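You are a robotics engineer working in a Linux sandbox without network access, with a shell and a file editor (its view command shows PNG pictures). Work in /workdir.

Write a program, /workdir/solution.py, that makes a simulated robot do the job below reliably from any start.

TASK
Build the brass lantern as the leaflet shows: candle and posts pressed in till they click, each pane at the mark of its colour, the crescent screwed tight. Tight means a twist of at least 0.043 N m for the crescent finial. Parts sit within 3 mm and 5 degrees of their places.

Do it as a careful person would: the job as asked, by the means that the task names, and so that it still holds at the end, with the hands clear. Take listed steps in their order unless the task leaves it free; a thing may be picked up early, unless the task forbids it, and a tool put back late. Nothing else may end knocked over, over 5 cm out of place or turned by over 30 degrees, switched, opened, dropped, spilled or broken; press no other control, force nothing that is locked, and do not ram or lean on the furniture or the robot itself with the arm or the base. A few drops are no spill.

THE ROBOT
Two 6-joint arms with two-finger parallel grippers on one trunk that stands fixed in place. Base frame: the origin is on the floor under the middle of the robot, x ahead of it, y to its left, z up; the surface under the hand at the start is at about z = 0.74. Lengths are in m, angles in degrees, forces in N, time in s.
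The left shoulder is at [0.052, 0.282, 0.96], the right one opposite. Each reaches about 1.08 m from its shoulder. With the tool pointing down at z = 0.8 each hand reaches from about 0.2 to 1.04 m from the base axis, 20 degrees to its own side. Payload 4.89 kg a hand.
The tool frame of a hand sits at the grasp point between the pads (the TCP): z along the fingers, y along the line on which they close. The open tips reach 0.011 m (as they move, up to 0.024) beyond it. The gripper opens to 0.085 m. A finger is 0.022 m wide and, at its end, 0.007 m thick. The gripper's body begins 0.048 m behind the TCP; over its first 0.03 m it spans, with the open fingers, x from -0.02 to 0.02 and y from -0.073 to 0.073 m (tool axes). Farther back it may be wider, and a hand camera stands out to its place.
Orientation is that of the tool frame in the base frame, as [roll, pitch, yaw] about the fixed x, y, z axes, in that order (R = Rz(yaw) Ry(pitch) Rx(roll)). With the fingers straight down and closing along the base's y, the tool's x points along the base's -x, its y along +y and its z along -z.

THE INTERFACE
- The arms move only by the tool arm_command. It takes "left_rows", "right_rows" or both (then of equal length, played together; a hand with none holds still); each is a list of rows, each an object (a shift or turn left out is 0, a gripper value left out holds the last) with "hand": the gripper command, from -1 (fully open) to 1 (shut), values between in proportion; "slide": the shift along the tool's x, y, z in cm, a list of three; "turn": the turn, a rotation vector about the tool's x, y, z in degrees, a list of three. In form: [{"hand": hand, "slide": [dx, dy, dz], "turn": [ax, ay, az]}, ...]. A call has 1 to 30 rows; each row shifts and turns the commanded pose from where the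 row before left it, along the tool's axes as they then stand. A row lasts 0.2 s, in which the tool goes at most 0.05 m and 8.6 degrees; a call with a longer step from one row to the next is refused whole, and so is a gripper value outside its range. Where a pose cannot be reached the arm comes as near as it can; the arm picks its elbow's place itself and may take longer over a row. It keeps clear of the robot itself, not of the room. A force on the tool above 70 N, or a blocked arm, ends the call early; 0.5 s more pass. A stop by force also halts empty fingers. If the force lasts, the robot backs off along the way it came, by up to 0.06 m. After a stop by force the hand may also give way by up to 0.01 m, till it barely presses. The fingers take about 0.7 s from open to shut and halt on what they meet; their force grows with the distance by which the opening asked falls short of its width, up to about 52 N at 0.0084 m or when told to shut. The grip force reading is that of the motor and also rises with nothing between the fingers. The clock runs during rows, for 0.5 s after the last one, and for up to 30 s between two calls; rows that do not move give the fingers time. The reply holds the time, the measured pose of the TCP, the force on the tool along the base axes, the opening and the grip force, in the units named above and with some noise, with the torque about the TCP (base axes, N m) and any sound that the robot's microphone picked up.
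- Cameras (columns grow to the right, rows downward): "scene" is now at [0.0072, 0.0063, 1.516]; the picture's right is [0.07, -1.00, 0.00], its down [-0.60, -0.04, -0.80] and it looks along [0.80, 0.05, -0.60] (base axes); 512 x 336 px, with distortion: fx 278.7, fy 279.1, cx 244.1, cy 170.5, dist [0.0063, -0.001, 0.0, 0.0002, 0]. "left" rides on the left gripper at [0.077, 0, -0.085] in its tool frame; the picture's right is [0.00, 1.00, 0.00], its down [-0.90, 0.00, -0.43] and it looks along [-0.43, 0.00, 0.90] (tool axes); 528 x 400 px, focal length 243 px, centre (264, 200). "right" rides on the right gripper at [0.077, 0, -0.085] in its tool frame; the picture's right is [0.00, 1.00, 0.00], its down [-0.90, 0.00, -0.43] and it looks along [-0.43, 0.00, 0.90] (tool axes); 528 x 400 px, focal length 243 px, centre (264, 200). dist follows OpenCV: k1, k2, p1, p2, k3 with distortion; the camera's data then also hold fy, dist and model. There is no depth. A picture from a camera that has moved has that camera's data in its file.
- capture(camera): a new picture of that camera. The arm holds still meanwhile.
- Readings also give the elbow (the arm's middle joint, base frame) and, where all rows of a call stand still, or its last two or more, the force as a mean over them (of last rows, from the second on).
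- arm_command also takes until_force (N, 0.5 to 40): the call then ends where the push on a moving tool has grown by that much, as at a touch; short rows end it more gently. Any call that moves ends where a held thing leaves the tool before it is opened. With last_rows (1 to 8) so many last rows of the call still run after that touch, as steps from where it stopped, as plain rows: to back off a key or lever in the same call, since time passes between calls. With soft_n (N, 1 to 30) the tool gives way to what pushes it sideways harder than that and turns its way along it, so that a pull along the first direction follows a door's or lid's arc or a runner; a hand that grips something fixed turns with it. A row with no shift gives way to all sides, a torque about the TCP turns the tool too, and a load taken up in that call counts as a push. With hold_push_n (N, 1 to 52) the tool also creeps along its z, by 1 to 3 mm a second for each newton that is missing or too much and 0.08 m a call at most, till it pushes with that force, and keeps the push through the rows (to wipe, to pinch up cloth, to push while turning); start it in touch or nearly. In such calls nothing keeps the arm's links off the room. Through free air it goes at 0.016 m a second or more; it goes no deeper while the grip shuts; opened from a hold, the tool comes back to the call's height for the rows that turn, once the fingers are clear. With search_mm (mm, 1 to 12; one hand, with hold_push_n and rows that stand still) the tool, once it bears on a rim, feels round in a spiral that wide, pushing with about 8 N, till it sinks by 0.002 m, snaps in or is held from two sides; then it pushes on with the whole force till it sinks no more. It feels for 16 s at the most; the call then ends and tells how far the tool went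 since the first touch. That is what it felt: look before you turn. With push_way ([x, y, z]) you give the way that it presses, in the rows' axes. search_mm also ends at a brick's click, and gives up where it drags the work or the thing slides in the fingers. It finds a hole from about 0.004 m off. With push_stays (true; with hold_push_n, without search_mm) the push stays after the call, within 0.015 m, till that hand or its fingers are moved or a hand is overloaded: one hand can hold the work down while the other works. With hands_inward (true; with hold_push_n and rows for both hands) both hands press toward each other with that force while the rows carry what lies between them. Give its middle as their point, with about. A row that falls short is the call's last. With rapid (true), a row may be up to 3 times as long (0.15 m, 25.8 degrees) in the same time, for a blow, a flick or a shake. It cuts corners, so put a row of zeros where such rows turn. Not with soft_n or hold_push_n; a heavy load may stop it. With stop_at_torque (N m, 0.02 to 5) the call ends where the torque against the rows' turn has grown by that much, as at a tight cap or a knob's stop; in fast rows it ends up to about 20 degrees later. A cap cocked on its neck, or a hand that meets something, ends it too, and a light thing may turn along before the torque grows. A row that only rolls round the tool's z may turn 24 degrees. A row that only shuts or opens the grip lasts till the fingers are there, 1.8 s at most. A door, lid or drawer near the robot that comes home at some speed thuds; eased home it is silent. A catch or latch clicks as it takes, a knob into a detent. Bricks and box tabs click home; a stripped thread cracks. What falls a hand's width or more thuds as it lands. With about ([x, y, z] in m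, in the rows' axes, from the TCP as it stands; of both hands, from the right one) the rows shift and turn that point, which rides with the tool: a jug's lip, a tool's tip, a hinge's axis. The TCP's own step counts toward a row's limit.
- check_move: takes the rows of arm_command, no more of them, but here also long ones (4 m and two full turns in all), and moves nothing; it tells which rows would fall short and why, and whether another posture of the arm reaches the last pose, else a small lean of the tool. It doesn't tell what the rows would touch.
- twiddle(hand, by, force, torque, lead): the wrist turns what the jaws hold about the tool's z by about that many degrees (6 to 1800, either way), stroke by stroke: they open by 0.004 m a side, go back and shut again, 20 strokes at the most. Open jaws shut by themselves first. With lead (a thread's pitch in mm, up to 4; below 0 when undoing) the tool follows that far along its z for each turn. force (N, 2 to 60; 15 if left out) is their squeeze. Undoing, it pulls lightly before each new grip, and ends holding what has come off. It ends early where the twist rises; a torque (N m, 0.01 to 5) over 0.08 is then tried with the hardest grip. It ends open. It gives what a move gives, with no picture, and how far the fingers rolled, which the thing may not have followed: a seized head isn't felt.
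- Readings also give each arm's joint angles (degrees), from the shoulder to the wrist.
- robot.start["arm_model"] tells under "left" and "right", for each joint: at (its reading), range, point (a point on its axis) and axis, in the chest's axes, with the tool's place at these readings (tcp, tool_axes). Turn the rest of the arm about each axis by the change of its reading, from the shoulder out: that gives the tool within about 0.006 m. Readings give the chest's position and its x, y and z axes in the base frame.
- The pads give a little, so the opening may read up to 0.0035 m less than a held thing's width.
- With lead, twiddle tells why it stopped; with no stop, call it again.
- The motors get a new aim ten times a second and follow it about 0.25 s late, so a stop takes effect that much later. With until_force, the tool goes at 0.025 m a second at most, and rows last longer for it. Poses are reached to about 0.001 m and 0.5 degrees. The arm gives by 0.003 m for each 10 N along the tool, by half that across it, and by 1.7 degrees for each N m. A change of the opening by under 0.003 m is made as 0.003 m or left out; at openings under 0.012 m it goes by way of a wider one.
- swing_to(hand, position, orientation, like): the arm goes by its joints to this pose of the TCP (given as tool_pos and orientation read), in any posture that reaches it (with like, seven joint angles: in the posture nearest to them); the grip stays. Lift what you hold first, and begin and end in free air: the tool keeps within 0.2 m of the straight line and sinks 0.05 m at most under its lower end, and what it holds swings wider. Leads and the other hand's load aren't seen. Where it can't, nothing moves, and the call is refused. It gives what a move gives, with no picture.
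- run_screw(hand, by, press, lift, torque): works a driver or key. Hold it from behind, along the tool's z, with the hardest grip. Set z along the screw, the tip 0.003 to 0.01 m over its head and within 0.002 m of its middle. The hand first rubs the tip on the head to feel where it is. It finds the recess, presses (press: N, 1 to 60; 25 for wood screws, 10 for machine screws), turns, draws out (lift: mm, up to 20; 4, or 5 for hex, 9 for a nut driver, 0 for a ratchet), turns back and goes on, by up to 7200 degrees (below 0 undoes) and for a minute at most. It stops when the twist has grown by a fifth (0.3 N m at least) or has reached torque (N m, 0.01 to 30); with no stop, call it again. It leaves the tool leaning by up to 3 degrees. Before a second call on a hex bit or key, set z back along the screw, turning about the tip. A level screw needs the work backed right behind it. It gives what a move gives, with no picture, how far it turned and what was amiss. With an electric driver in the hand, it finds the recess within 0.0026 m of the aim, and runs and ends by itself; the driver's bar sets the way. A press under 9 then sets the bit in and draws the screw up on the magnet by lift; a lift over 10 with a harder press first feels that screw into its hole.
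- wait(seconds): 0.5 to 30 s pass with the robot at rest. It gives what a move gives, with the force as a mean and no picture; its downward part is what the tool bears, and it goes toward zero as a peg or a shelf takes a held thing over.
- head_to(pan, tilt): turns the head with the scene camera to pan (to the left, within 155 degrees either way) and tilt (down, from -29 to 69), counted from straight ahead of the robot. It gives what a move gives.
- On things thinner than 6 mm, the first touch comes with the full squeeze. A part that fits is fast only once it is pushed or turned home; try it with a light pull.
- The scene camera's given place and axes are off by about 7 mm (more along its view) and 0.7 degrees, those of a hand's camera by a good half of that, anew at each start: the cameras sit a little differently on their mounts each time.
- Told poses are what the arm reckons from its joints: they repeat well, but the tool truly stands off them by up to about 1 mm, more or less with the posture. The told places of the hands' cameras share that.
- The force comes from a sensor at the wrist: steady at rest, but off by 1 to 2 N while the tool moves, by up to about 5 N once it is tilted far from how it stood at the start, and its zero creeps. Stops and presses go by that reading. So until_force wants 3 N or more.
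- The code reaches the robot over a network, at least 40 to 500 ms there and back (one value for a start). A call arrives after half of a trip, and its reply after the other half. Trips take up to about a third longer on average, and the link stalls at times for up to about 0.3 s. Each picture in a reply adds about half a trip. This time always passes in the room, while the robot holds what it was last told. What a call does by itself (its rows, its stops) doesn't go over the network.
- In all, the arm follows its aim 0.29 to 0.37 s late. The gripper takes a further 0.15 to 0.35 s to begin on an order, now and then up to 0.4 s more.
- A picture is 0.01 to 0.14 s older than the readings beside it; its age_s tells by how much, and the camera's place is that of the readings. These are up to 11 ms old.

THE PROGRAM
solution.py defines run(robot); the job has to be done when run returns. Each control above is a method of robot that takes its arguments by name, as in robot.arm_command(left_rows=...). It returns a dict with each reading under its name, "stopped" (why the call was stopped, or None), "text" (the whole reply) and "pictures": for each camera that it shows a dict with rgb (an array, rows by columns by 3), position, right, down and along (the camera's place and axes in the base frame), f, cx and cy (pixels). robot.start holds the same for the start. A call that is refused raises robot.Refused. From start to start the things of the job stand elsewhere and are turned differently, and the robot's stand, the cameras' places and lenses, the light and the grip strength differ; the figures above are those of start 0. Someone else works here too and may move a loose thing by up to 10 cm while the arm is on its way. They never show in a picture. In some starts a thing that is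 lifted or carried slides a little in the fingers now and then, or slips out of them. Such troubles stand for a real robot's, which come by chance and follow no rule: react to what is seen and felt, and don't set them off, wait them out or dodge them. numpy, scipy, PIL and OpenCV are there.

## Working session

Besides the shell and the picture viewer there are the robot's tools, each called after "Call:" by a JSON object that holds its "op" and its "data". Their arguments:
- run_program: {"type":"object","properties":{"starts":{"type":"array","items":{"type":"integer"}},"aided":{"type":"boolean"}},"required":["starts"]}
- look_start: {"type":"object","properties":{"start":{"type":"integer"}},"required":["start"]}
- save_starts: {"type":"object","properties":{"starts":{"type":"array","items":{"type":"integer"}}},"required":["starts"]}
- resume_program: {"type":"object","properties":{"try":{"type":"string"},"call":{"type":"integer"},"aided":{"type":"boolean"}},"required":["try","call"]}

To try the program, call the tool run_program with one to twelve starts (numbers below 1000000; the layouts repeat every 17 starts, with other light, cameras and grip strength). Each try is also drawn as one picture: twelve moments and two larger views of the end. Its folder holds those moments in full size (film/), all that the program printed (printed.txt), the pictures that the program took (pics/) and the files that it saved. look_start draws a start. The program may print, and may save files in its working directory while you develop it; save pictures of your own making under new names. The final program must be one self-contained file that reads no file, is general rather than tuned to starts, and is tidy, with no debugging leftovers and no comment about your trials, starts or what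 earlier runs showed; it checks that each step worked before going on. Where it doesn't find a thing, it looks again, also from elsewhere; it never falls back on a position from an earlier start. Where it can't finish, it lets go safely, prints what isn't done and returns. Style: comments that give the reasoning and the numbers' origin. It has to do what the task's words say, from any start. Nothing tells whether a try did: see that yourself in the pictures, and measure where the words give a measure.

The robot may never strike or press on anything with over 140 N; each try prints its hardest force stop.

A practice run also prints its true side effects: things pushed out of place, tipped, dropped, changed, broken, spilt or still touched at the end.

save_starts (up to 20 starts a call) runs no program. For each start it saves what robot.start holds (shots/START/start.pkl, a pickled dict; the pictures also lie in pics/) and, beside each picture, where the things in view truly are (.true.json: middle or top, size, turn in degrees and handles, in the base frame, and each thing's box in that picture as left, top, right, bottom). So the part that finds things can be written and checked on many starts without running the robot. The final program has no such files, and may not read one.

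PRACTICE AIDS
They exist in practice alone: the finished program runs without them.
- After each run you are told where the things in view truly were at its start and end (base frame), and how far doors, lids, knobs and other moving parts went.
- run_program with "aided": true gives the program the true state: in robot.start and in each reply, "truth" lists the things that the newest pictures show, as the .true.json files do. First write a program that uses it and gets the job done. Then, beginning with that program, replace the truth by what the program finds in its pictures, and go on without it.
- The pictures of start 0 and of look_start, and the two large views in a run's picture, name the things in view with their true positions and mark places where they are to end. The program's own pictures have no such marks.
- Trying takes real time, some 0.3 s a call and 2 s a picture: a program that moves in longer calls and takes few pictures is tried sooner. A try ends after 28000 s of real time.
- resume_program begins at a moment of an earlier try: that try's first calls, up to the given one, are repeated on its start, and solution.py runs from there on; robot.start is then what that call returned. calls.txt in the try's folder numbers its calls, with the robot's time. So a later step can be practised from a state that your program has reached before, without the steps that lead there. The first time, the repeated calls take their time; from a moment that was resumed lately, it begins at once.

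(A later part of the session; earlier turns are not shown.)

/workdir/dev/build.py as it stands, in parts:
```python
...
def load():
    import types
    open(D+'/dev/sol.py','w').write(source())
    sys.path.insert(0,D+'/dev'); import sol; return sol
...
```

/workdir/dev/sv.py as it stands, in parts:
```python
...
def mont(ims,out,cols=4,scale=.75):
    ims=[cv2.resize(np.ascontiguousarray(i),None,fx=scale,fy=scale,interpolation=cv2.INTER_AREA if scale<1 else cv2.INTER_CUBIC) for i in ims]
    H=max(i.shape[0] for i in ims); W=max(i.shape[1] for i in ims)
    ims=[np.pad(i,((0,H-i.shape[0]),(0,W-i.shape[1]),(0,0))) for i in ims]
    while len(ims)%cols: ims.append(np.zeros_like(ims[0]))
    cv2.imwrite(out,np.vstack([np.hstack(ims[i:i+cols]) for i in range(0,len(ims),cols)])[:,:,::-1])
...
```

```bash
cd /workdir; cat dev/build.py dev/off.py dev/t1.py dev/lib1.py dev/sv.py dev/truthw.py; cat solution.py | head -80; ls runs/016_start17 runs/011_start15 shots | head -80
```

```text
import glob,os,sys
D=os.path.dirname(os.path.dirname(os.path.abspath(__file__)))
def source(): return ''.join(open(f).read() for f in sorted(glob.glob(D+'/src/*.py')))
def load():
    import types
    open(D+'/dev/sol.py','w').write(source())
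    sys.path.insert(0,D+'/dev'); import sol; return sol
if __name__=='__main__':
    s=source()
    for f in sys.argv[1:]: s+='\n\n'+open(f).read()
    open(D+'/solution.py','w').write(s); compile(s,'solution.py','exec')
import build,pickle,glob,time,sys; build.load()
from sol import *
from truthw import *
from sv import mont
np.set_printoptions(precision=2,suppress=True,linewidth=170)
SIDE={'right':1,'left':-1}
def survey_views(f):
    d=pickle.load(open(f,'rb')); eyes={v['h']:Eye(v['rgb']) for v in d['views'][:2]}; V=[]
    for v in d['views']:
        s=SIDE[v['h']]; T=pose(v['p'],v['R']); O=pose(*v['other'])
        V.append(View(eyes[v['h']],v['rgb'],T,np.vstack([arm_balls(s,joints_for(s,T),v['w'])[1],arm_balls(-s,joints_for(-s,O),.085)[1]]))); V[-1].rgb=v['rgb']
    return V,eyes,d['truth']
def overlay(view,things,which=None,scale=3,crop=None,mask=False):
    im=cv2.resize(view.rgb,None,fx=scale,fy=scale,interpolation=cv2.INTER_CUBIC); P=[]
    if mask:
        m=cv2.resize(np.isfinite(view.robot_depth).astype(np.uint8),None,fx=scale,fy=scale,interpolation=cv2.INTER_NEAREST); im[m>cv2.erode(m,np.ones((3,3)))]=(255,0,255)
    for t in which or things:
        o=Outline(view,view.camera,t,things)
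        if not len(o.points): continue
        off,w=pick_edges(o.scan(view,3),np.zeros(len(o.points)),1); P.append(o.pixels)
        for p,a,b in zip(o.pixels,off,w):
            q=((p+.5)*scale-.5).round().astype(int); im[q[1]:q[1]+2,q[0]:q[0]+2]=(255,255,255) if b>.5 and abs(a)<1 else (0,255,255) if b>.5 else (255,0,255)
    if crop and P:
        P=np.vstack(P); c=(P.min(0)+P.max(0))/2; lo=(np.clip(c-crop,0,np.array([528,400])-2*crop)*scale).astype(int); im=im[lo[1]:lo[1]+2*crop*scale,lo[0]:lo[0]+2*crop*scale]
    return im[::-1,::-1]
def classes(view):
    col=np.array([(0,70,70),(255,220,0),(255,128,200),(255,255,255),(255,0,0),(0,255,0),(60,60,255)],np.float32)
    return np.clip(np.einsum('khw,kc->hwc',view.like[:7],col),0,255).astype(np.uint8)[::-1,::-1]
LAY={'base':([(base_shape(),np.eye(4))],60),'post rack':([(POST_RACK,np.eye(4))]+[(POST,h) for h in POST_HOLES],180),'pane rack':([(PANE_RACK,np.eye(4))]+[(pane_shape(),h) for h in PANE_GROOVES],180),
 'crown':([(CROWN,np.eye(4))],60),'dome':([(DOME,np.eye(4))],60),'candle':([(CANDLE,resting(CANDLE,turn('y',90)))],360),'finial':([(FINIAL,resting(FINIAL,turn('x',-105)))],360)}
def pkl_view(f,eyes):
    d=pickle.load(open(f,'rb')); h=list(d['pictures'])[0]; rgb=d['pictures'][h]['rgb']; B=[]; T={}
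    for k,s in SIDE.items():
        T[k]=pose(d[k+'_tool_pos'],Rotation.from_euler('xyz',d[k+'_orientation'],degrees=True).as_matrix()); B.append(arm_balls(s,joints_for(s,T[k]),d[k+'_width'])[1])
    if h not in eyes: eyes[h]=Eye(rgb)
    v=View(eyes[h],rgb,T[h],np.vstack(B)); v.rgb=rgb; v.tools=T; return v
def resid(views,thing,things,key,minn=6):
    R={}
    for v in views:
        o=Outline(v,v.camera,thing,things)
        if not len(o.points): continue
        off,w=pick_edges(o.scan(v,4),np.zeros(len(o.points)),1.5); d=v.project(carry(thing.frame,o.points))[1]
        for p,a,b,c,i,ou in zip(o.points*1e3,off,w,d,o.inside,o.outside):
            R.setdefault(key(p,i,ou),[]).append((a*c/243*1e3,b))
    for k in sorted(R):
        a=np.array(R[k]); g=a[a[:,1]>.5,0]
        if len(g)>=minn: print('   ',k,'n',len(a),'good',len(g),'out mm %.2f  mad %.2f'%(np.median(g),np.median(abs(g-np.median(g)))))
from off import *
for f in sorted(glob.glob('../runs/016*/survey.pkl')):
    V,eyes,tr=survey_views(f); W=truth_things(tr); t=time.time(); M=TableMap(V); known=[]; G={}
    print(f)
    for n,(l,p) in LAY.items():
        if n=='candle':
            gs=[Guess(g,(5,5,0,0,0,4)) for g in G.values()]; fit(gs,V,known,8,(4,.5)); M=TableMap(V)
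            print('  support',[round(g.support,2) for g in gs],[np.r_[step_between(MOUNT,e.mount)[:3]*1e3,np.degrees(step_between(MOUNT,e.mount)[3:])] for e in eyes.values()])
        pk=M.search(l,p,known); F=pk[0][1]
        G[n]=[Thing(n,sh,F@fr) for sh,fr in l]; known+=G[n]
        print('  ',n,np.array([s for s,_ in pk]),end='')
        if n in('candle','finial'):
            g=Guess(G[n],(5,5,0,0,0,10)); fit([g],V,known,5); print(round(g.support,2),G[n][0].middle*1e3,end='')
    print('\n  time',time.time()-t)
    for n,g in G.items():
        w=[x for x in W if x.name==n]
        if w: 
            p=LAY[n][1]; a=g[0].frame; b=w[0].frame
            dy=yaw_of(a@turn('y',-90))-yaw_of(b@turn('y',-90)) if n=='candle' else yaw_of(a)-yaw_of(b)
            print('  ',n,(g[0].middle-w[0].middle)[:2]*1e3,round((dy+p/2)%p-p/2,1),end='')
    print()
    if '20' in f: mont([overlay(V[i],known,scale=2) for i in (4,6,12,11)],'../view/a.png',2,.75)
import numpy as np
from scipy.spatial.transform import Rotation as Rot
def ik(h,p,R):
    """returns joints (deg) and spare reach (m)"""
    s=1 if h=='right' else -1
    W=p-0.2418*R[:,2]-np.array([0.06,-0.42*s,0.96])
    r=np.hypot(W[0],W[1]); az=np.arctan2(W[1],W[0])-s*np.arcsin(0.134/r)
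    f=np.array([np.cos(az),np.sin(az),0]); n=np.array([-f[1],f[0],0])
    e=np.cross(R[:,2],n); e/=np.linalg.norm(e)
    V=W-0.1*e; a,b=V@f,V[2]; d=np.hypot(a,b)
    c=np.clip((d*d-.425**2-.392**2)/(2*.425*.392),-1,1); q3=np.arccos(c)
    q2=np.arctan2(a,b)-np.arctan2(.392*np.sin(q3),.425+.392*np.cos(q3))
    q4=q2+q3+np.arctan2(e[2],e@f)
    q5=np.arccos(s*R[:,2]@n)
    q6=s*np.arctan2(e@R[:,1],-e@R[:,0])
    return np.degrees([s*az,q2,q3,q4,q5,q6]),.817-d
import numpy as np, cv2, pickle, json
from scipy.spatial.transform import Rotation as Rot
def Rz(d): return Rot.from_euler('z',d,degrees=True).as_matrix()
def Ry(d): return Rot.from_euler('y',d,degrees=True).as_matrix()
def Rx(d): return Rot.from_euler('x',d,degrees=True).as_matrix()
DOWN=np.diag([-1.,1,-1])
CAM=np.array([.077,0,-.085]); ALONG=np.array([-.43,0,.903])
class Bot:
    def __init__(s,robot):
        s.r=robot; s.last=robot.start; s.n=0; s.aim={h:s.pose(h) for h in ('left','right')}
    def pose(s,h):
        return np.array(s.last[h+'_tool_pos']),Rot.from_euler('xyz',s.last[h+'_orientation'],degrees=True).as_matrix()
    def rows(s,h,p,R,step=.045,ang=8,grip=None):
        p0,R0=s.aim[h]; p=np.array(p,float)
        rv=Rot.from_matrix(R0.T@R).as_rotvec()
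        n=max(1,int(np.ceil(np.linalg.norm(p-p0)/step)),int(np.ceil(np.degrees(np.linalg.norm(rv))/ang)))
        out=[]
        for i in range(n):
            Ri=R0@Rot.from_rotvec(rv*i/n).as_matrix()
            row={'slide':list(map(float,Ri.T@(p-p0)/n*100)),'turn':list(map(float,np.degrees(rv)/n))}
            if grip is not None: row['hand']=grip
            out.append(row)
        return out
    def cmd(s,h,rows,**k):
        s.last=s.r.arm_command(**{h+'_rows':rows},**k)
        p,R=s.aim[h]
        for r in rows:
            p=p+R@np.array(r.get('slide',[0,0,0]))/100; R=R@Rot.from_rotvec(np.radians(r.get('turn',[0,0,0]))).as_matrix()
        s.aim[h]=(p,R)
        if s.last['stopped'] or 'hold_push_n' in k or 'soft_n' in k: s.aim[h]=s.pose(h)
        return s.last
    def go(s,h,p,R=None,step=.045,ang=8,grip=None,**k):
        if R is None: R=s.aim[h][1]
        if ik(h,np.array(p),R)[1]<0.002 or abs(ik(h,np.array(p),R)[0][5])>172: raise RuntimeError(('UNREACHABLE',h,p,ik(h,np.array(p),R)))
        rows=s.rows(h,p,R,step,ang,grip)
        for i in range(0,len(rows),30): s.cmd(h,rows[i:i+30],**k)
        q,Q=s.pose(h)
        if 'sound' in str(s.last['text']): print('SOUND',[l for l in s.last['text'].split('\n') if 'sound' in l])
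        if s.last['stopped']: print('go',h,np.round(p,4),'err mm',np.round((q-p)*1e3,1),'deg',np.degrees(Rot.from_matrix(Q@R.T).as_rotvec()).round(2),s.last['stopped'],'t',s.last['clock'],list(s.last.get('pictures',{})))
        return s.last
    def look(s,h,target,R,dist):
        return s.go(h,np.array(target)-R@(CAM+ALONG*dist),R)
    def cap(s,h,name):
        r=s.r.capture(camera=h); s.last={**s.last,**r}
        pickle.dump({k:v for k,v in s.last.items()},open(name+'.pkl','wb'))
        return r['pictures'][h]

    def grip(s,h,w):
        s.cmd(h,[{'hand':float(np.clip(1-2*w/0.085,-1,1))}]); s.rep(h,'grip %.4f'%w)
    def rep(s,h,tag=''):
        L=s.last; print(tag,'t',L['clock'],'pos',L[h+'_tool_pos'],L[h+'_orientation'],'F',L[h+'_ft_force'],'T',L[h+'_ft_torque'],'w',L[h+'_width'],L[h+'_finger_force'],'stop',(L['stopped'] or '')[:40],{k:v for k,v in L.items() if not k.startswith(('stopped','left_','right_','chest','head','right joints','left joints')) and k not in('stops so far','text','truth','pictures','clock','stopped','taken')})
def T(truth,name): return [t for t in truth if name in t['name']]
def touch(b,h,dist,f=4,step=0.002,d=(0,0,-1),**k):
    p,R=b.aim[h]; b.cmd(h,b.rows(h,p+np.array(d)*dist,R,step=step),until_force=f,**k); b.rep(h,'touch')
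def still(b,h,n=3,tag='still'):
    b.cmd(h,[{}]*n); b.rep(h,tag)
def show(b,h,name):
    b.n+=1; b.cap(h,'show%d'%b.n); print('  truth',[(t['centre'],t['yaw'],t['tilt']) for t in T(b.last['truth'],name)])
Z=np.array([0,0,1.])
def frame(x,z): return np.array([x,np.cross(z,x),z]).T
def wrap(a,p=360): return (a+p/2)%p-p/2
def extra(b): return [l for l in b.last['text'].split('\n') if not l.startswith(('left','right','chest','head','clock'))]
import pickle,sys,cv2,numpy as np
def mont(ims,out,cols=4,scale=.75):
    ims=[cv2.resize(np.ascontiguousarray(i),None,fx=scale,fy=scale,interpolation=cv2.INTER_AREA if scale<1 else cv2.INTER_CUBIC) for i in ims]
    H=max(i.shape[0] for i in ims); W=max(i.shape[1] for i in ims)
    ims=[np.pad(i,((0,H-i.shape[0]),(0,W-i.shape[1]),(0,0))) for i in ims]
    while len(ims)%cols: ims.append(np.zeros_like(ims[0]))
    cv2.imwrite(out,np.vstack([np.hstack(ims[i:i+cols]) for i in range(0,len(ims),cols)])[:,:,::-1])
if __name__=='__main__':
    d=pickle.load(open(sys.argv[1],'rb')); mont([v['rgb'][::-1,::-1] for v in d['views']],'view/a.png')
from sol import *
def truth_things(tr):
    out=[]; posts=[]; panes=[]
    for t in tr:
        n=t['name']; x,y,z=t['centre']; F=on_table(x,y,t['yaw'])
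        if 'base' in n: out.append(Thing('base',base_shape(),F))
        elif 'pane' in n: out.append(Thing(n,pane_shape(STUFFS.index(n.split()[0])),F@shift(z=.008))); panes.append((x,y,t['yaw']))
        elif 'post' in n: out.append(Thing('post',POST,F@shift(z=.010))); posts.append((x,y,t['yaw']))
        elif 'crown' in n: out.append(Thing('crown',CROWN,F))
        elif 'dome' in n: out.append(Thing('dome',DOME,F))
        elif 'candle' in n: out.append(Thing('candle',CANDLE,F@resting(CANDLE,turn('y',90))))
    if len(posts)==6: out.append(Thing('post rack',POST_RACK,on_table(*np.mean(posts,0))))
    if len(panes)==6: out.append(Thing('pane rack',PANE_RACK,on_table(*np.mean(panes,0))))
    return out
import numpy as np
from scipy.spatial.transform import Rotation as Rot
def ik(h,p,R):
    """returns joints (deg) and spare reach (m)"""
    s=1 if h=='right' else -1
    W=p-0.2418*R[:,2]-np.array([0.06,-0.42*s,0.96])
    r=np.hypot(W[0],W[1]); az=np.arctan2(W[1],W[0])-s*np.arcsin(0.134/r)
    f=np.array([np.cos(az),np.sin(az),0]); n=np.array([-f[1],f[0],0])
    e=np.cross(R[:,2],n); e/=np.linalg.norm(e)
    V=W-0.1*e; a,b=V@f,V[2]; d=np.hypot(a,b)
    c=np.clip((d*d-.425**2-.392**2)/(2*.425*.392),-1,1); q3=np.arccos(c)
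    q2=np.arctan2(a,b)-np.arctan2(.392*np.sin(q3),.425+.392*np.cos(q3))
    q4=q2+q3+np.arctan2(e[2],e@f)
    q5=np.arccos(s*R[:,2]@n)
    q6=s*np.arctan2(e@R[:,1],-e@R[:,0])
    return np.degrees([s*az,q2,q3,q4,q5,q6]),.817-d
import numpy as np, cv2, pickle, json
from scipy.spatial.transform import Rotation as Rot
def Rz(d): return Rot.from_euler('z',d,degrees=True).as_matrix()
def Ry(d): return Rot.from_euler('y',d,degrees=True).as_matrix()
def Rx(d): return Rot.from_euler('x',d,degrees=True).as_matrix()
DOWN=np.diag([-1.,1,-1])
CAM=np.array([.077,0,-.085]); ALONG=np.array([-.43,0,.903])
class Bot:
    def __init__(s,robot):
        s.r=robot; s.last=robot.start; s.n=0; s.aim={h:s.pose(h) for h in ('left','right')}
    def pose(s,h):
        return np.array(s.last[h+'_tool_pos']),Rot.from_euler('xyz',s.last[h+'_orientation'],degrees=True).as_matrix()
    def rows(s,h,p,R,step=.045,ang=8,grip=None):
        p0,R0=s.aim[h]; p=np.array(p,float)
        rv=Rot.from_matrix(R0.T@R).as_rotvec()
        n=max(1,int(np.ceil(np.linalg.norm(p-p0)/step)),int(np.ceil(np.degrees(np.linalg.norm(rv))/ang)))
        out=[]
        for i in range(n):
            Ri=R0@Rot.from_rotvec(rv*i/n).as_matrix()
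            row={'slide':list(map(float,Ri.T@(p-p0)/n*100)),'turn':list(map(float,np.degrees(rv)/n))}
            if grip is not None: row['hand']=grip
            out.append(row)
        return out
    def cmd(s,h,rows,**k):
        s.last=s.r.arm_command(**{h+'_rows':rows},**k)
        p,R=s.aim[h]
        for r in rows:
            p=p+R@np.array(r.get('slide',[0,0,0]))/100; R=R@Rot.from_rotvec(np.radians(r.get('turn',[0,0,0]))).as_matrix()
        s.aim[h]=(p,R)
        if s.last['stopped'] or 'hold_push_n' in k or 'soft_n' in k: s.aim[h]=s.pose(h)
        return s.last
    def go(s,h,p,R=None,step=.045,ang=8,grip=None,**k):
        if R is None: R=s.aim[h][1]
        if ik(h,np.array(p),R)[1]<0.002 or abs(ik(h,np.array(p),R)[0][5])>172: raise RuntimeError(('UNREACHABLE',h,p,ik(h,np.array(p),R)))
        rows=s.rows(h,p,R,step,ang,grip)
        for i in range(0,len(rows),30): s.cmd(h,rows[i:i+30],**k)
        q,Q=s.pose(h)
        if 'sound' in str(s.last['text']): print('SOUND',[l for l in s.last['text'].split('\n') if 'sound' in l])
        if s.last['stopped']: print('go',h,np.round(p,4),'err mm',np.round((q-p)*1e3,1),'deg',np.degrees(Rot.from_matrix(Q@R.T).as_rotvec()).round(2),s.last['stopped'],'t',s.last['clock'],list(s.last.get('pictures',{})))
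        return s.last
    def look(s,h,target,R,dist):
        return s.go(h,np.array(target)-R@(CAM+ALONG*dist),R)
    def cap(s,h,name):
        r=s.r.capture(camera=h); s.last={**s.last,**r}
        pickle.dump({k:v for k,v in s.last.items()},open(name+'.pkl','wb'))
        return r['pictures'][h]

    def grip(s,h,w):
        s.cmd(h,[{'hand':float(np.clip(1-2*w/0.085,-1,1))}]); s.rep(h,'grip %.4f'%w)
    def rep(s,h,tag=''):
        L=s.last; print(tag,'t',L['clock'],'pos',L[h+'_tool_pos'],L[h+'_orientation'],'F',L[h+'_ft_force'],'T',L[h+'_ft_torque'],'w',L[h+'_width'],L[h+'_finger_force'],'stop',(L['stopped'] or '')[:40],{k:v for k,v in L.items() if not k.startswith(('stopped','left_','right_','chest','head','right joints','left joints')) and k not in('stops so far','text','truth','pictures','clock','stopped','taken')})
def T(truth,name): return [t for t in truth if name in t['name']]
def touch(b,h,dist,f=4,step=0.002,d=(0,0,-1),**k):
    p,R=b.aim[h]; b.cmd(h,b.rows(h,p+np.array(d)*dist,R,step=step),until_force=f,**k); b.rep(h,'touch')
def still(b,h,n=3,tag='still'):
    b.cmd(h,[{}]*n); b.rep(h,tag)
def show(b,h,name):
    b.n+=1; b.cap(h,'show%d'%b.n); print('  truth',[(t['centre'],t['yaw'],t['tilt']) for t in T(b.last['truth'],name)])
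Z=np.array([0,0,1.])
def frame(x,z): return np.array([x,np.cross(z,x),z]).T
def wrap(a,p=360): return (a+p/2)%p-p/2
def extra(b): return [l for l in b.last['text'].split('\n') if not l.startswith(('left','right','chest','head','clock'))]
def run(robot):
    b=Bot(robot); out=[]
runs/011_start15:
calls.txt
film
film.png
fin_grip.pkl
fin_held.pkl
fin_pre.pkl
ho_A.pkl
ho_A1.pkl
ho_A2.pkl
ho_A3.pkl
ho_A4.pkl
ho_B0.pkl
ho_B1.pkl
ho_B2.pkl
ho_B4.pkl
pics
printed.txt
solution.py
st_side0.pkl
st_side1.pkl
st_top.pkl

runs/016_start17:
calls.txt
film
film.png
pics
printed.txt
solution.py
survey.pkl

shots:
0
1
10
11
12
13
14
15
16
2
3
4
5
6
7
8
9
```

View /workdir/start0/pics/000_scene.png

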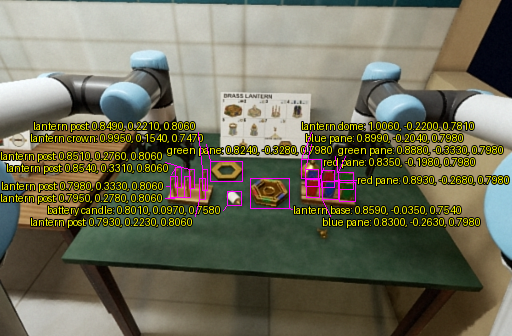

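```bash
cd /workdir; python dev/sv.py runs/016_start20/survey.pkl; cat runs/011_start15/solution.py | sed -n '/^def run/,$p' | head -70; cat runs/015_start15/solution.py | sed -n '/^def run/,$p' | head -60; ls runs/00[4-9]*
```

```text
def run(robot):
    b=Bot(robot); h='right'
    ay=134; ah=Rz(ay)[:,0]; a=ah*np.cos(np.radians(14))-Z*np.sin(np.radians(14)); n=ah*np.sin(np.radians(14))+Z*np.cos(np.radians(14))
    O=np.array([0.949,-0.106,0.7475])-a*0.02375   # middle of the nut's lower face
    F=frame(np.cross(n,a),a)  # x=l, y=n, z=a
    t=np.radians(28); zA=-(Z*np.cos(t)+ah*np.sin(t)); RA=frame(-(ah*np.cos(t)-Z*np.sin(t)),zA)
    tip=O+a*0.002; tip[2]=0.74+0.002+0.011*np.sin(t); pA=tip-zA*0.0238
    b.go(h,[0.85,-0.15,0.95]); b.go(h,[0.85,-0.15,0.95],RA); b.go(h,pA+[-0.03,0,.07],RA); b.cap(h,'fin_pre')
    b.go(h,pA+[0,0,.03]); b.go(h,pA,until_force=5); b.grip(h,0.018); b.cap(h,'fin_grip')
    b.go(h,pA+[0,0,.04]); b.go(h,pA+[-0.05,-0.1,.15]); still(b,h); b.cap(h,'fin_held')
    relR=RA.T@F; relp=RA.T@(O-pA)
    s=np.sqrt(.5); a2=np.array([0,s,s]); n2=np.array([0,-s,s]); F2=frame(np.cross(n2,a2),a2); O2=np.array([0.56,0,0.98])
    RA2=F2@relR.T; pA2=O2-RA2@relp
    b.go(h,[0.8,-0.25,1.03]); b.go(h,[0.6,-0.2,1.03]); b.go(h,pA2,RA2); b.rep(h,'A there'); print(ik(h,pA2,RA2)); b.cap(h,'ho_A')
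    h='left'; RB=frame(np.array([-1.,0,0]),-a2); pB=O2+a2*(0.021+0.0244); print(ik(h,pB,RB))
    b.grip(h,0.03); b.go(h,pB+a2*0.1,RB); b.cap('left','ho_B0'); b.go(h,pB+a2*0.035,RB); b.rep(h,'B pre'); b.cap('left','ho_B1'); b.cap('right','ho_A1')
    b.go(h,pB,until_force=4); b.rep(h,'B in'); b.rep('right'); b.cap('left','ho_B2'); b.cap('right','ho_A2')
    b.grip(h,0); b.rep('right'); b.grip('right',0.045); b.cap('right','ho_A3')
    b.go('right',pA2-RA2[:,2]*0.08); b.cap('right','ho_A4'); b.cap('left','ho_B4')
    b.go('right',[0.62,-0.25,1.05],Rz(70)@Ry(-60)@DOWN); b.grip('right',0.085)
    c=np.array([0.7537,-0.0371,0.9375])
    b.go(h,[0.65,0,1.05],DOWN); b.go(h,c+[0,0,.0454+.015]); b.rep(h,'hover'); b.cap(h,'st_top')
    for i,(y,t) in enumerate([(90,55),(40,55)]):
        b.look('right',c+[0,0,.01],Rz(y)@Ry(-t)@DOWN,.2); b.cap('right','st_side%d'%i)
def run(robot):
    b=Bot(robot); h='left'
    for i in range(14):
        b.cmd(h,[{'turn':[0,0,-20]}]*9); b.grip(h,0.0)
        b.cmd(h,[{'turn':[0,0,10]}]*18,hold_push_n=2,stop_at_torque=0.08); b.rep(h,'turn'); st=b.last['stopped']; still(b,h,6); print(b.last['left_joint angles'][-1])
        if st: break
        b.grip(h,0.045)
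    b.cap('right','tight')
    for i in range(15):
        b.cmd(h,[{'turn':[0,0,2]},{},{},{},{}]); b.rep(h,'inch')
        if abs(b.last['left_ft_torque'][2])>0.3: break
    b.cap('right','end'); b.grip(h,0.045)
runs/004_start0:
calls.txt
cres_right0.pkl
cres_right1.pkl
cres_right10.pkl
cres_right11.pkl
cres_right2.pkl
cres_right3.pkl
cres_right4.pkl
cres_right5.pkl
cres_right6.pkl
cres_right7.pkl
cres_right8.pkl
cres_right9.pkl
film
film.png
pics
printed.txt
solution.py

runs/004_start15:
base_left0.pkl
base_left1.pkl
base_left2.pkl
base_left3.pkl
base_left4.pkl
base_left5.pkl
base_left6.pkl
base_left7.pkl
base_right0.pkl
base_right1.pkl
base_right10.pkl
base_right2.pkl
base_right3.pkl
base_right4.pkl
base_right5.pkl
base_right6.pkl
base_right7.pkl
base_right8.pkl
base_right9.pkl
calls.txt
candle_left0.pkl
candle_left1.pkl
candle_left2.pkl
candle_left3.pkl
film
film.png
fing_00.pkl
fing_10.pkl
fing_20.pkl
fing_40.pkl
fing_60.pkl
fing_85.pkl
pane_right0.pkl
pane_right1.pkl
pane_right2.pkl
pane_right3.pkl
pane_right4.pkl
pics
post_left0.pkl
post_left1.pkl
post_left2.pkl
post_left3.pkl
post_left4.pkl
printed.txt
solution.py

runs/004_start7:
calls.txt
dome_right0.pkl
dome_right1.pkl
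dome_right2.pkl
dome_right3.pkl
dome_right4.pkl
dome_right5.pkl
dome_right6.pkl
dome_right7.pkl
dome_right8.pkl
film
film.png
pics
printed.txt
solution.py

runs/005_start15:
calls.txt
film
film.png
pics
printed.txt
solution.py
tmp.pkl

runs/006_start15:
calls.txt
candle_held.pkl
candle_in.pkl
candle_up.pkl
film
film.png
g0.pkl
g1.pkl
g2.pkl
pics
post_held.pkl
post_in.pkl
post_over.pkl
post_pre.pkl
post_side.pkl
printed.txt
show1.pkl
show2.pkl
show3.pkl
show4.pkl
solution.py

runs/007_start15:
calls.txt
film
film.png
pics
printed.txt
show1.pkl
show2.pkl
show3.pkl
show4.pkl
solution.py

runs/008_start15:
calls.txt
crown_held.pkl
crown_over.pkl
crown_pre.pkl
crown_side.pkl
crown_side1.pkl
crown_side2.pkl
crown_under0.pkl
crown_under1.pkl
film
film.png
lantern0.pkl
lantern1.pkl
pics
printed.txt
show1.pkl
solution.py

runs/009_start15:
calls.txt
cres0.pkl
cres1.pkl
cres2.pkl
crown_on.pkl
dome_held.pkl
dome_over.pkl
dome_pre.pkl
dome_side.pkl
dome_side1.pkl
dome_under0.pkl
dome_under1.pkl
film
film.png
grip0.pkl
grip1.pkl
pics
printed.txt
show1.pkl
solution.py
```

View /workdir/view/a.png

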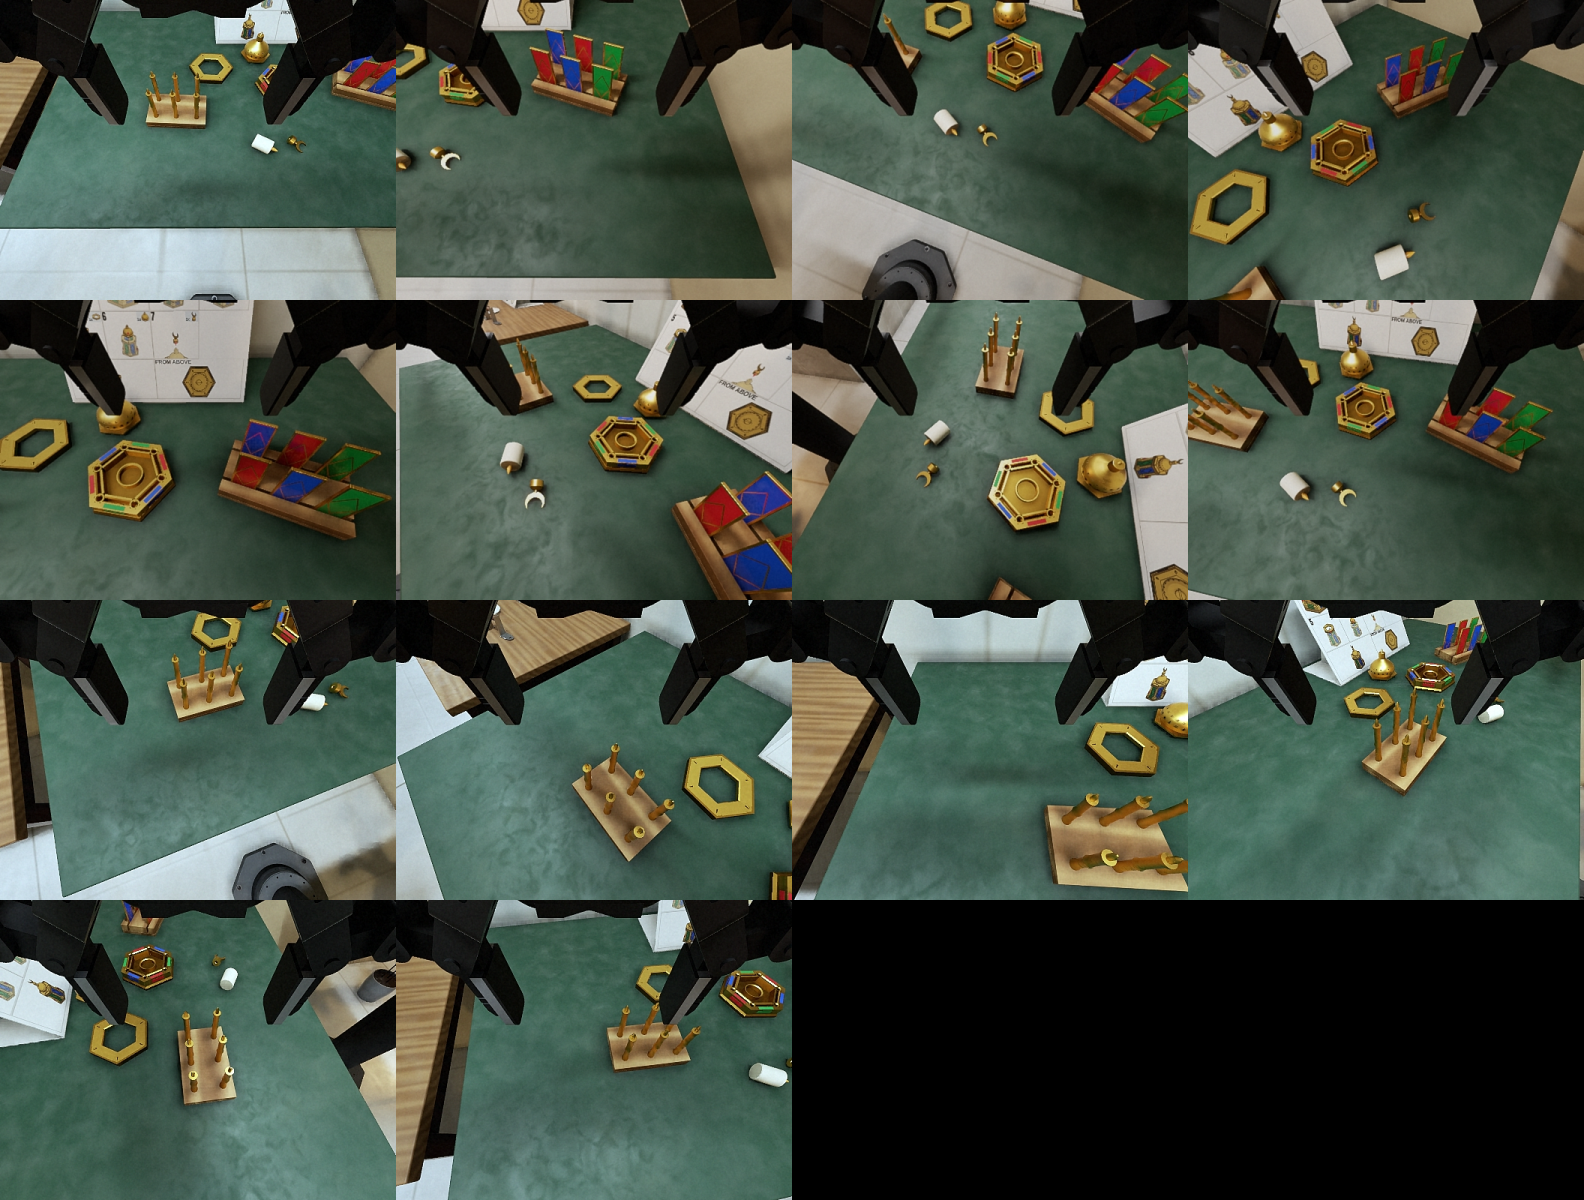

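View /workdir/runs/011_start15/film.png

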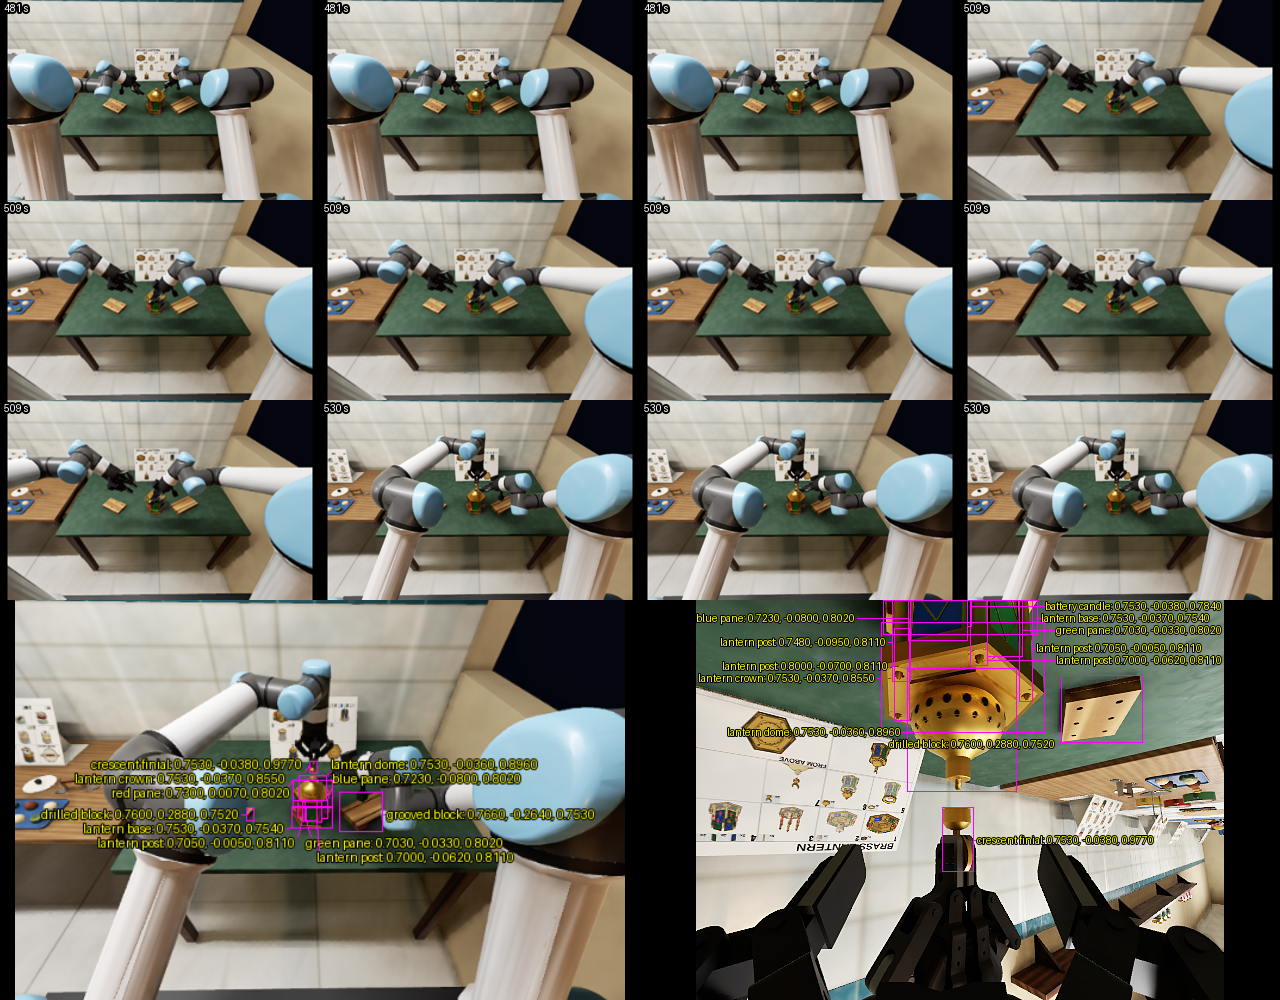

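```bash
cd /workdir; ls shots/0 shots/0/pics; python - <<'E'
import json,glob
d=json.load(open(glob.glob('shots/0/pics/*scene.true.json')[0]))
print(type(d)); 
for t in (d if isinstance(d,list) else d['things']): print(t)
E
for r in 006_start15 007_start15 008_start15 009_start15; do echo == $r; sed -n '/^def run/,$p' runs/$r/solution.py | cut -c1-260; done
```

```text
shots/0:
pics
start.pkl

shots/0/pics:
000_left.json
000_left.png
000_left.true.json
000_right.json
000_right.png
000_right.true.json
000_scene.json
000_scene.png
000_scene.true.json
<class 'dict'>
{'name': 'lantern base', 'centre': [0.859, -0.035, 0.754], 'size': [0.159, 0.138, 0.028], 'yaw': -99.0, 'tilt': 0, 'foot_top_z': [0.74, 0.768], 'box': [250, 178, 289, 208]}
{'name': 'red pane', 'centre': [0.835, -0.198, 0.798], 'size': [0.041, 0.004, 0.1], 'yaw': -95.0, 'tilt': 0, 'foot_top_z': [0.748, 0.847], 'box': [306, 179, 319, 197]}
{'name': 'green pane', 'centre': [0.888, -0.333, 0.798], 'size': [0.041, 0.004, 0.1], 'yaw': -95.0, 'tilt': 0, 'foot_top_z': [0.748, 0.847], 'box': [338, 172, 353, 189]}
{'name': 'blue pane', 'centre': [0.83, -0.263, 0.798], 'size': [0.041, 0.004, 0.1], 'yaw': -95.0, 'tilt': 0, 'foot_top_z': [0.748, 0.847], 'box': [322, 181, 338, 199]}
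{'name': 'red pane', 'centre': [0.893, -0.268, 0.798], 'size': [0.041, 0.004, 0.1], 'yaw': -95.0, 'tilt': 0, 'foot_top_z': [0.748, 0.847], 'box': [321, 170, 334, 187]}
{'name': 'green pane', 'centre': [0.824, -0.328, 0.798], 'size': [0.041, 0.004, 0.1], 'yaw': -95.0, 'tilt': 0, 'foot_top_z': [0.748, 0.847], 'box': [339, 182, 355, 201]}
{'name': 'blue pane', 'centre': [0.899, -0.204, 0.798], 'size': [0.041, 0.004, 0.1], 'yaw': -95.0, 'tilt': 0, 'foot_top_z': [0.748, 0.847], 'box': [305, 169, 318, 186]}
{'name': 'lantern crown', 'centre': [0.995, 0.154, 0.747], 'size': [0.143, 0.124, 0.014], 'yaw': 96.0, 'tilt': 0, 'foot_top_z': [0.74, 0.754], 'box': [210, 161, 242, 181]}
{'name': 'lantern dome', 'centre': [1.006, -0.22, 0.781], 'size': [0.099, 0.086, 0.083], 'yaw': 52.0, 'tilt': 0, 'foot_top_z': [0.74, 0.823], 'box': [301, 159, 321, 178]}
{'name': 'battery candle', 'centre': [0.801, 0.097, 0.758], 'size': [0.036, 0.036, 0.063], 'yaw': -140.0, 'tilt': 90, 'foot_top_z': [0.74, 0.776], 'box': [227, 191, 241, 205]}
{'name': 'lantern post', 'centre': [0.798, 0.333, 0.806], 'size': [0.013, 0.013, 0.113], 'yaw': -93.0, 'tilt': 0, 'foot_top_z': [0.75, 0.863], 'box': [170, 176, 177, 197]}
{'name': 'lantern post', 'centre': [0.795, 0.278, 0.806], 'size': [0.013, 0.013, 0.113], 'yaw': -93.0, 'tilt': 0, 'foot_top_z': [0.75, 0.863], 'box': [184, 176, 190, 197]}
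{'name': 'lantern post', 'centre': [0.793, 0.223, 0.806], 'size': [0.013, 0.013, 0.113], 'yaw': -93.0, 'tilt': 0, 'foot_top_z': [0.75, 0.863], 'box': [199, 178, 205, 199]}
{'name': 'lantern post', 'centre': [0.854, 0.331, 0.806], 'size': [0.013, 0.013, 0.113], 'yaw': -93.0, 'tilt': 0, 'foot_top_z': [0.75, 0.863], 'box': [175, 167, 181, 187]}
{'name': 'lantern post', 'centre': [0.851, 0.276, 0.806], 'size': [0.013, 0.013, 0.113], 'yaw': -93.0, 'tilt': 0, 'foot_top_z': [0.75, 0.863], 'box': [189, 169, 194, 188]}
{'name': 'lantern post', 'centre': [0.849, 0.221, 0.806], 'size': [0.013, 0.013, 0.113], 'yaw': -93.0, 'tilt': 0, 'foot_top_z': [0.75, 0.863], 'box': [202, 169, 207, 190]}
== 006_start15
def run(robot):
    b=Bot(robot); tr=robot.start['truth']; h='left'
    base=np.array([0.7524,-0.037,0.74]); by=85.5
    b.go('right',[0.55,-0.2,0.85],DOWN)
    Rl=Rz(-90)@Ry(-60)@DOWN
    b.go('left',[0.55,0.2,1.0],Rl); b.cap('left','g0')
    b.go('right',[0.55,-0.2,0.85],Rz(90)@DOWN); b.cap('left','g1'); b.grip('right',0.01); b.cap('left','g2'); b.grip('right',0.085)
    b.go('right',[0.55,-0.35,1.0],DOWN)
    b.go('left',[0.6,0.15,0.95],Rz(-79)@DOWN)
    c=T(tr,'candle')[0]; a=Rz(c['yaw'])[:,0]; foot=np.array(c['centre'])-0.0315*a
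    t=np.radians(30); R=frame(a*np.cos(t)-Z*np.sin(t),-a*np.sin(t)-Z*np.cos(t))
    g=foot+a*0.027; p=g-R[:,2]*0.012
    b.grip(h,0.06); b.go(h,p+[0,0,.12],Rz(-79)@DOWN); b.go(h,p+[0,0,.02],Rz(-79)@DOWN)
    b.go(h,g+[0,0,.014],Rz(-79)@DOWN); b.grip(h,0.03); b.go(h,g+[0,0,.05]); still(b,h)
    g=np.array([0.58,0.1,0.758]); b.go(h,g+[0,0,.05]); b.go(h,g+[0,0,.017]); touch(b,h,.01); b.grip(h,0.06); b.go(h,g+[0,0,.06]); show(b,h,'candle')
    p=g-R[:,2]*0.012
    b.go(h,p+[0,0,.05],R); b.go(h,p,R,until_force=6); b.rep(h); b.grip(h,0.03); b.go(h,p+[0,0,.06]); b.cap(h,'candle_in')
    Q=Rot.from_rotvec(np.cross(a,Z)*np.pi/2).as_matrix(); R2=Q@R
    g2=np.array([0.58,0.1,0.74+0.027]); p2=g2-R2[:,2]*0.012
    b.go(h,p2+[0,0,.06],R2); b.go(h,p2+[0,0,.006],R2); touch(b,h,.012); b.grip(h,0.06); b.go(h,p2-R2[:,2]*.03+[0,0,.05]); show(b,h,'candle')
    c=np.array(T(b.last['truth'],'candle')[0]['centre'])
    b.go(h,[c[0],c[1],0.86],DOWN); b.cap(h,'candle_up'); b.go(h,[c[0],c[1],0.785]); b.grip(h,0); b.go(h,[c[0],c[1],0.85]);  b.cap(h,'candle_held')
    b.go(h,[base[0],base[1],0.85]); b.go(h,[base[0],base[1],0.815]); still(b,h)
    for f in [4,8,8,8,8]:
        touch(b,h,0.025,f); still(b,h)
        if 'click' in b.last['text']: break
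    b.grip(h,0.05); b.go(h,[base[0],base[1],0.88]); show(b,h,'candle')
    c=np.array(T(tr,'post')[2]['centre']); b.grip(h,0.03)
    b.go(h,[c[0],c[1],0.92]); b.cap(h,'post_pre'); b.go(h,[c[0],c[1],0.84]); b.grip(h,0); still(b,h); b.go(h,[c[0],c[1],0.845]); still(b,h); b.go(h,[c[0],c[1],0.9]); still(b,h); b.cap(h,'post_held')
    s=base+Rz(by+60)@[0.0574,0,0]
    b.go(h,[s[0],s[1],0.9]); b.go(h,[s[0],s[1],0.865]); b.cap(h,'post_over')
    b.look('right',s+[0,0,.05],Rz(80)@Ry(-35)@DOWN,.2); b.cap('right','post_side')
    for f in [4,8,8,8,8]:
        touch(b,h,0.025,f); still(b,h)
    b.grip(h,0.03); b.go(h,[s[0],s[1],0.92]); show(b,h,'post'); b.cap('right','post_in')
== 007_start15
def run(robot):
    b=Bot(robot); tr=robot.start['truth']; h='left'
    base=np.array([0.7524,-0.037,0.74]); by=85.5
    b.go('right',[0.55,-0.35,1.0],DOWN)
    b.go('left',[0.7,0.12,0.95],Rz(-79)@DOWN)
    c=T(tr,'candle')[0]; a=Rz(c['yaw'])[:,0]; foot=np.array(c['centre'])-0.0315*a
    t=np.radians(30); R=frame(a*np.cos(t)-Z*np.sin(t),-a*np.sin(t)-Z*np.cos(t))
    g=foot+a*0.027
    b.grip(h,0.06); b.go(h,g+[0,0,.08],Rz(-79)@DOWN)
    b.go(h,g+[0,0,.014],Rz(-79)@DOWN); b.grip(h,0.03); b.go(h,g+[0,0,.05])
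    g=np.array([0.6,0.1,0.758]); b.go(h,g+[0,0,.05]); b.go(h,g+[0,0,.017]); touch(b,h,.01); b.grip(h,0.06); b.go(h,g+[0,0,.06])
    p=g-R[:,2]*0.012
    b.go(h,p+[0,0,.05],R); b.go(h,p,R,until_force=6); b.grip(h,0.03); b.go(h,p+[0,0,.06])
    Q=Rot.from_rotvec(np.cross(a,Z)*np.pi/2).as_matrix(); R2=Q@R
    g2=np.array([0.6,0.1,0.74+0.027]); p2=g2-R2[:,2]*0.012
    b.go(h,p2+[0,0,.06],R2); b.go(h,p2+[0,0,.006],R2); touch(b,h,.012); b.grip(h,0.06); b.go(h,p2-R2[:,2]*.03+[0,0,.05]); show(b,h,'candle')
    c=np.array(T(b.last['truth'],'candle')[0]['centre'])
    b.go(h,[c[0],c[1],0.86],DOWN); b.go(h,[c[0],c[1],0.785]); b.grip(h,0); b.go(h,[c[0],c[1],0.85])
    b.go(h,[base[0],base[1],0.85]); b.go(h,[base[0],base[1],0.815])
    def press(forces):
        for f in forces:
            print('F',f,end=' '); touch(b,h,0.025,f)
            if 'click' in b.last['text']: print(extra(b)); break
    press([4,12,16,20,25,30,40,40])
    b.grip(h,0.05); b.go(h,[base[0],base[1],0.9]); show(b,h,'candle'); b.grip(h,0.03)
    for k,P in enumerate(T(tr,'post')):
        c=np.array(P['centre']); R=Rz(-30)@DOWN
        b.go(h,[c[0],c[1],0.92],R); b.go(h,[c[0],c[1],0.85]); b.grip(h,0); b.go(h,[c[0],c[1],0.99])
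        s=base+Rz(by+60*k)@[0.0574,0,0]
        b.go(h,[s[0],s[1],0.99]); b.go(h,[s[0],s[1],0.875])
        if k<2: press([4,12,16,20,25,30,40,40])
        elif k<4: press([4,40])
        else:
            touch(b,h,.025); b.cmd(h,[{}]*10,hold_push_n=35); b.rep(h,'hold'); print(extra(b))
        b.grip(h,0.03); b.go(h,[s[0],s[1],0.92])
    show(b,h,'post'); b.go(h,[0.65,0.3,1.0],DOWN); h='right'; b.grip(h,0.02)
    b.go(h,[0.65,-0.15,1.0],DOWN)
    slots={'green':[0,3],'blue':[1,4],'red':[2,5]}
    for P in T(tr,'pane'):
        c=np.array(P['centre']); R=Rz(P['yaw'])@DOWN
        b.go(h,[c[0],c[1],0.92],R); b.go(h,[c[0],c[1],0.853]); b.grip(h,0); b.go(h,[c[0],c[1],0.985])
        k=slots[P['name'].split()[0]].pop(); ang=by+90+60*k; s=base+Rz(ang)@[0.0497,0,0]
        R=Rz(wrap(ang+90,180))@DOWN
        b.go(h,[s[0],s[1],0.985],R); b.go(h,[s[0],s[1],0.88],until_force=5); press([4,10])
        b.grip(h,0.02); b.go(h,[s[0],s[1],0.92])
    show(b,h,'pane')
== 008_start15
def run(robot):
    b=Bot(robot); h='left'
    base=np.array([0.7528,-0.0375,0.74]); by=85.5
    b.cap('right','lantern0')
    b.go('right',[0.62,-0.3,1.0],Rz(60)@DOWN); b.grip('right',0.085)
    b.look('right',base+[0,0,.09],Rz(60)@Ry(-25)@DOWN,.25); b.cap('right','lantern1')
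    b.go('right',[0.6,-0.3,1.0],Rz(60)@DOWN)
    c=np.array([0.956,0.071,0.747]); R=Rz(-6)@Ry(-25)@DOWN
    g=c+Rz(84)@[0.05,0,0]; g[2]=0.7405+0.0015+0.0047; p=g-R[:,2]*0.023
    b.grip(h,0.045); b.go(h,[0.85,0.15,0.92],R); b.go(h,p+[0,0,.05]); b.cap(h,'crown_pre'); b.go(h,p,until_force=5); b.rep(h); b.grip(h,0); b.go(h,p+[0,0,.06]); still(b,h); b.cap(h,'crown_held')
    b.go(h,[0.85,0.15,0.95]); b.go(h,[0.65,0.15,1.0]);
    b.go(h,[0.62,0.08,1.0],Rz(-90)@Ry(-70)@DOWN)
    b.go('right',[0.60,-0.2,0.96],Rz(90)@Ry(-85)@DOWN); b.cap('right','crown_under0')
    b.go('right',[0.60,-0.08,0.98]); b.cap('right','crown_under1')
    b.go('right',[0.60,-0.2,1.0]); b.go('right',[0.6,-0.3,1.0],Rz(60)@DOWN)
    b.go(h,[0.65,0.15,1.0],R)
    Q=Rz(wrap(by-174,60)-60); cn=base+[0,0,.1125+.007]; p2=cn+Q@(p-c)
    b.go(h,p2+[0,0,.04],Q@R); b.cap(h,'crown_over')
    b.look('right',base+[0,0,.11],Rz(60)@Ry(-45)@DOWN,.24); b.cap('right','crown_side')
    print(p2)
    touch(b,h,0.05,4,0.002); b.cap('right','crown_side1'); touch(b,h,0.02,8,0.002); b.cap('right','crown_side2'); show(b,h,'crown')
== 009_start15
def run(robot):
    b=Bot(robot); h='left'
    base=np.array([0.7528,-0.0375,0.74]); by=85.5
    b.grip(h,0.042); p,R=b.aim[h]; b.go(h,p+[0,0,.06]); b.cap('right','crown_on'); b.go(h,[0.65,0.25,1.0],Rz(-60)@DOWN); b.grip(h,0.085)
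    h='right'
    b.go(h,[0.7,-0.25,0.98],DOWN); c=np.array([0.938,-0.264,0.74]); b.grip(h,0.045)
    b.go(h,[0.88,-0.264,0.9]); b.cap(h,'dome_pre'); b.go(h,c+[0,0,.13]); b.go(h,c+[0,0,.081],until_force=5); b.grip(h,0); b.go(h,c+[0,0,.13]); still(b,h); b.cap(h,'dome_held')
    b.go(h,[0.8,-0.27,0.95]); b.go(h,[0.62,-0.1,1.0],Rz(90)@Ry(-40)@DOWN)
    b.go('left',[0.60,0.08,0.98],Rz(-90)@Ry(-75)@DOWN); b.cap('left','dome_under0')
    b.go(h,[0.60,-0.1,1.05],DOWN); b.cap('left','dome_under1'); b.go('left',[0.60,0.08,1.1],Rz(-90)@Ry(-64)@DOWN); b.cap('left','grip0')
    b.go(h,[0.60,-0.1,1.05],Rz(90)@DOWN); b.cap('left','grip1')
    b.go('left',[0.62,0.25,1.0],Rz(-70)@Ry(-45)@DOWN)
    R=Rz(wrap(by+99,60))@DOWN
    b.go(h,base+[0,0,.24],R); b.go(h,base+[0,0,.225],R); b.cap(h,'dome_over')
    b.look('left',base+[0,0,.14],Rz(-70)@Ry(-45)@DOWN,.24); b.cap('left','dome_side')
    touch(b,h,0.04); touch(b,h,0.02,8); b.cap('left','dome_side1'); b.grip(h,0.045); b.go(h,base+[0,0,.26]); show(b,'left','dome')
    b.go(h,[0.8,-0.2,0.98]); 
    for i,(yaw,tilt) in enumerate([(0,10),(60,15),(30,25)]):
        if b.look(h,[0.949,-0.106,0.748],Rz(yaw)@Ry(-tilt)@DOWN,.24): b.cap(h,'cres%d'%i)
```

```bash
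cd /workdir; python - <<'E'
import cv2,glob,sys
sys.path.insert(0,'dev')
from sv import mont
ims=[cv2.imread(glob.glob(f'shots/{i}/pics/*scene.png')[0])[:,:,::-1] for i in range(17)]
mont(ims,'view/a.png',4,.95)
E
```

```text
(no output)
```

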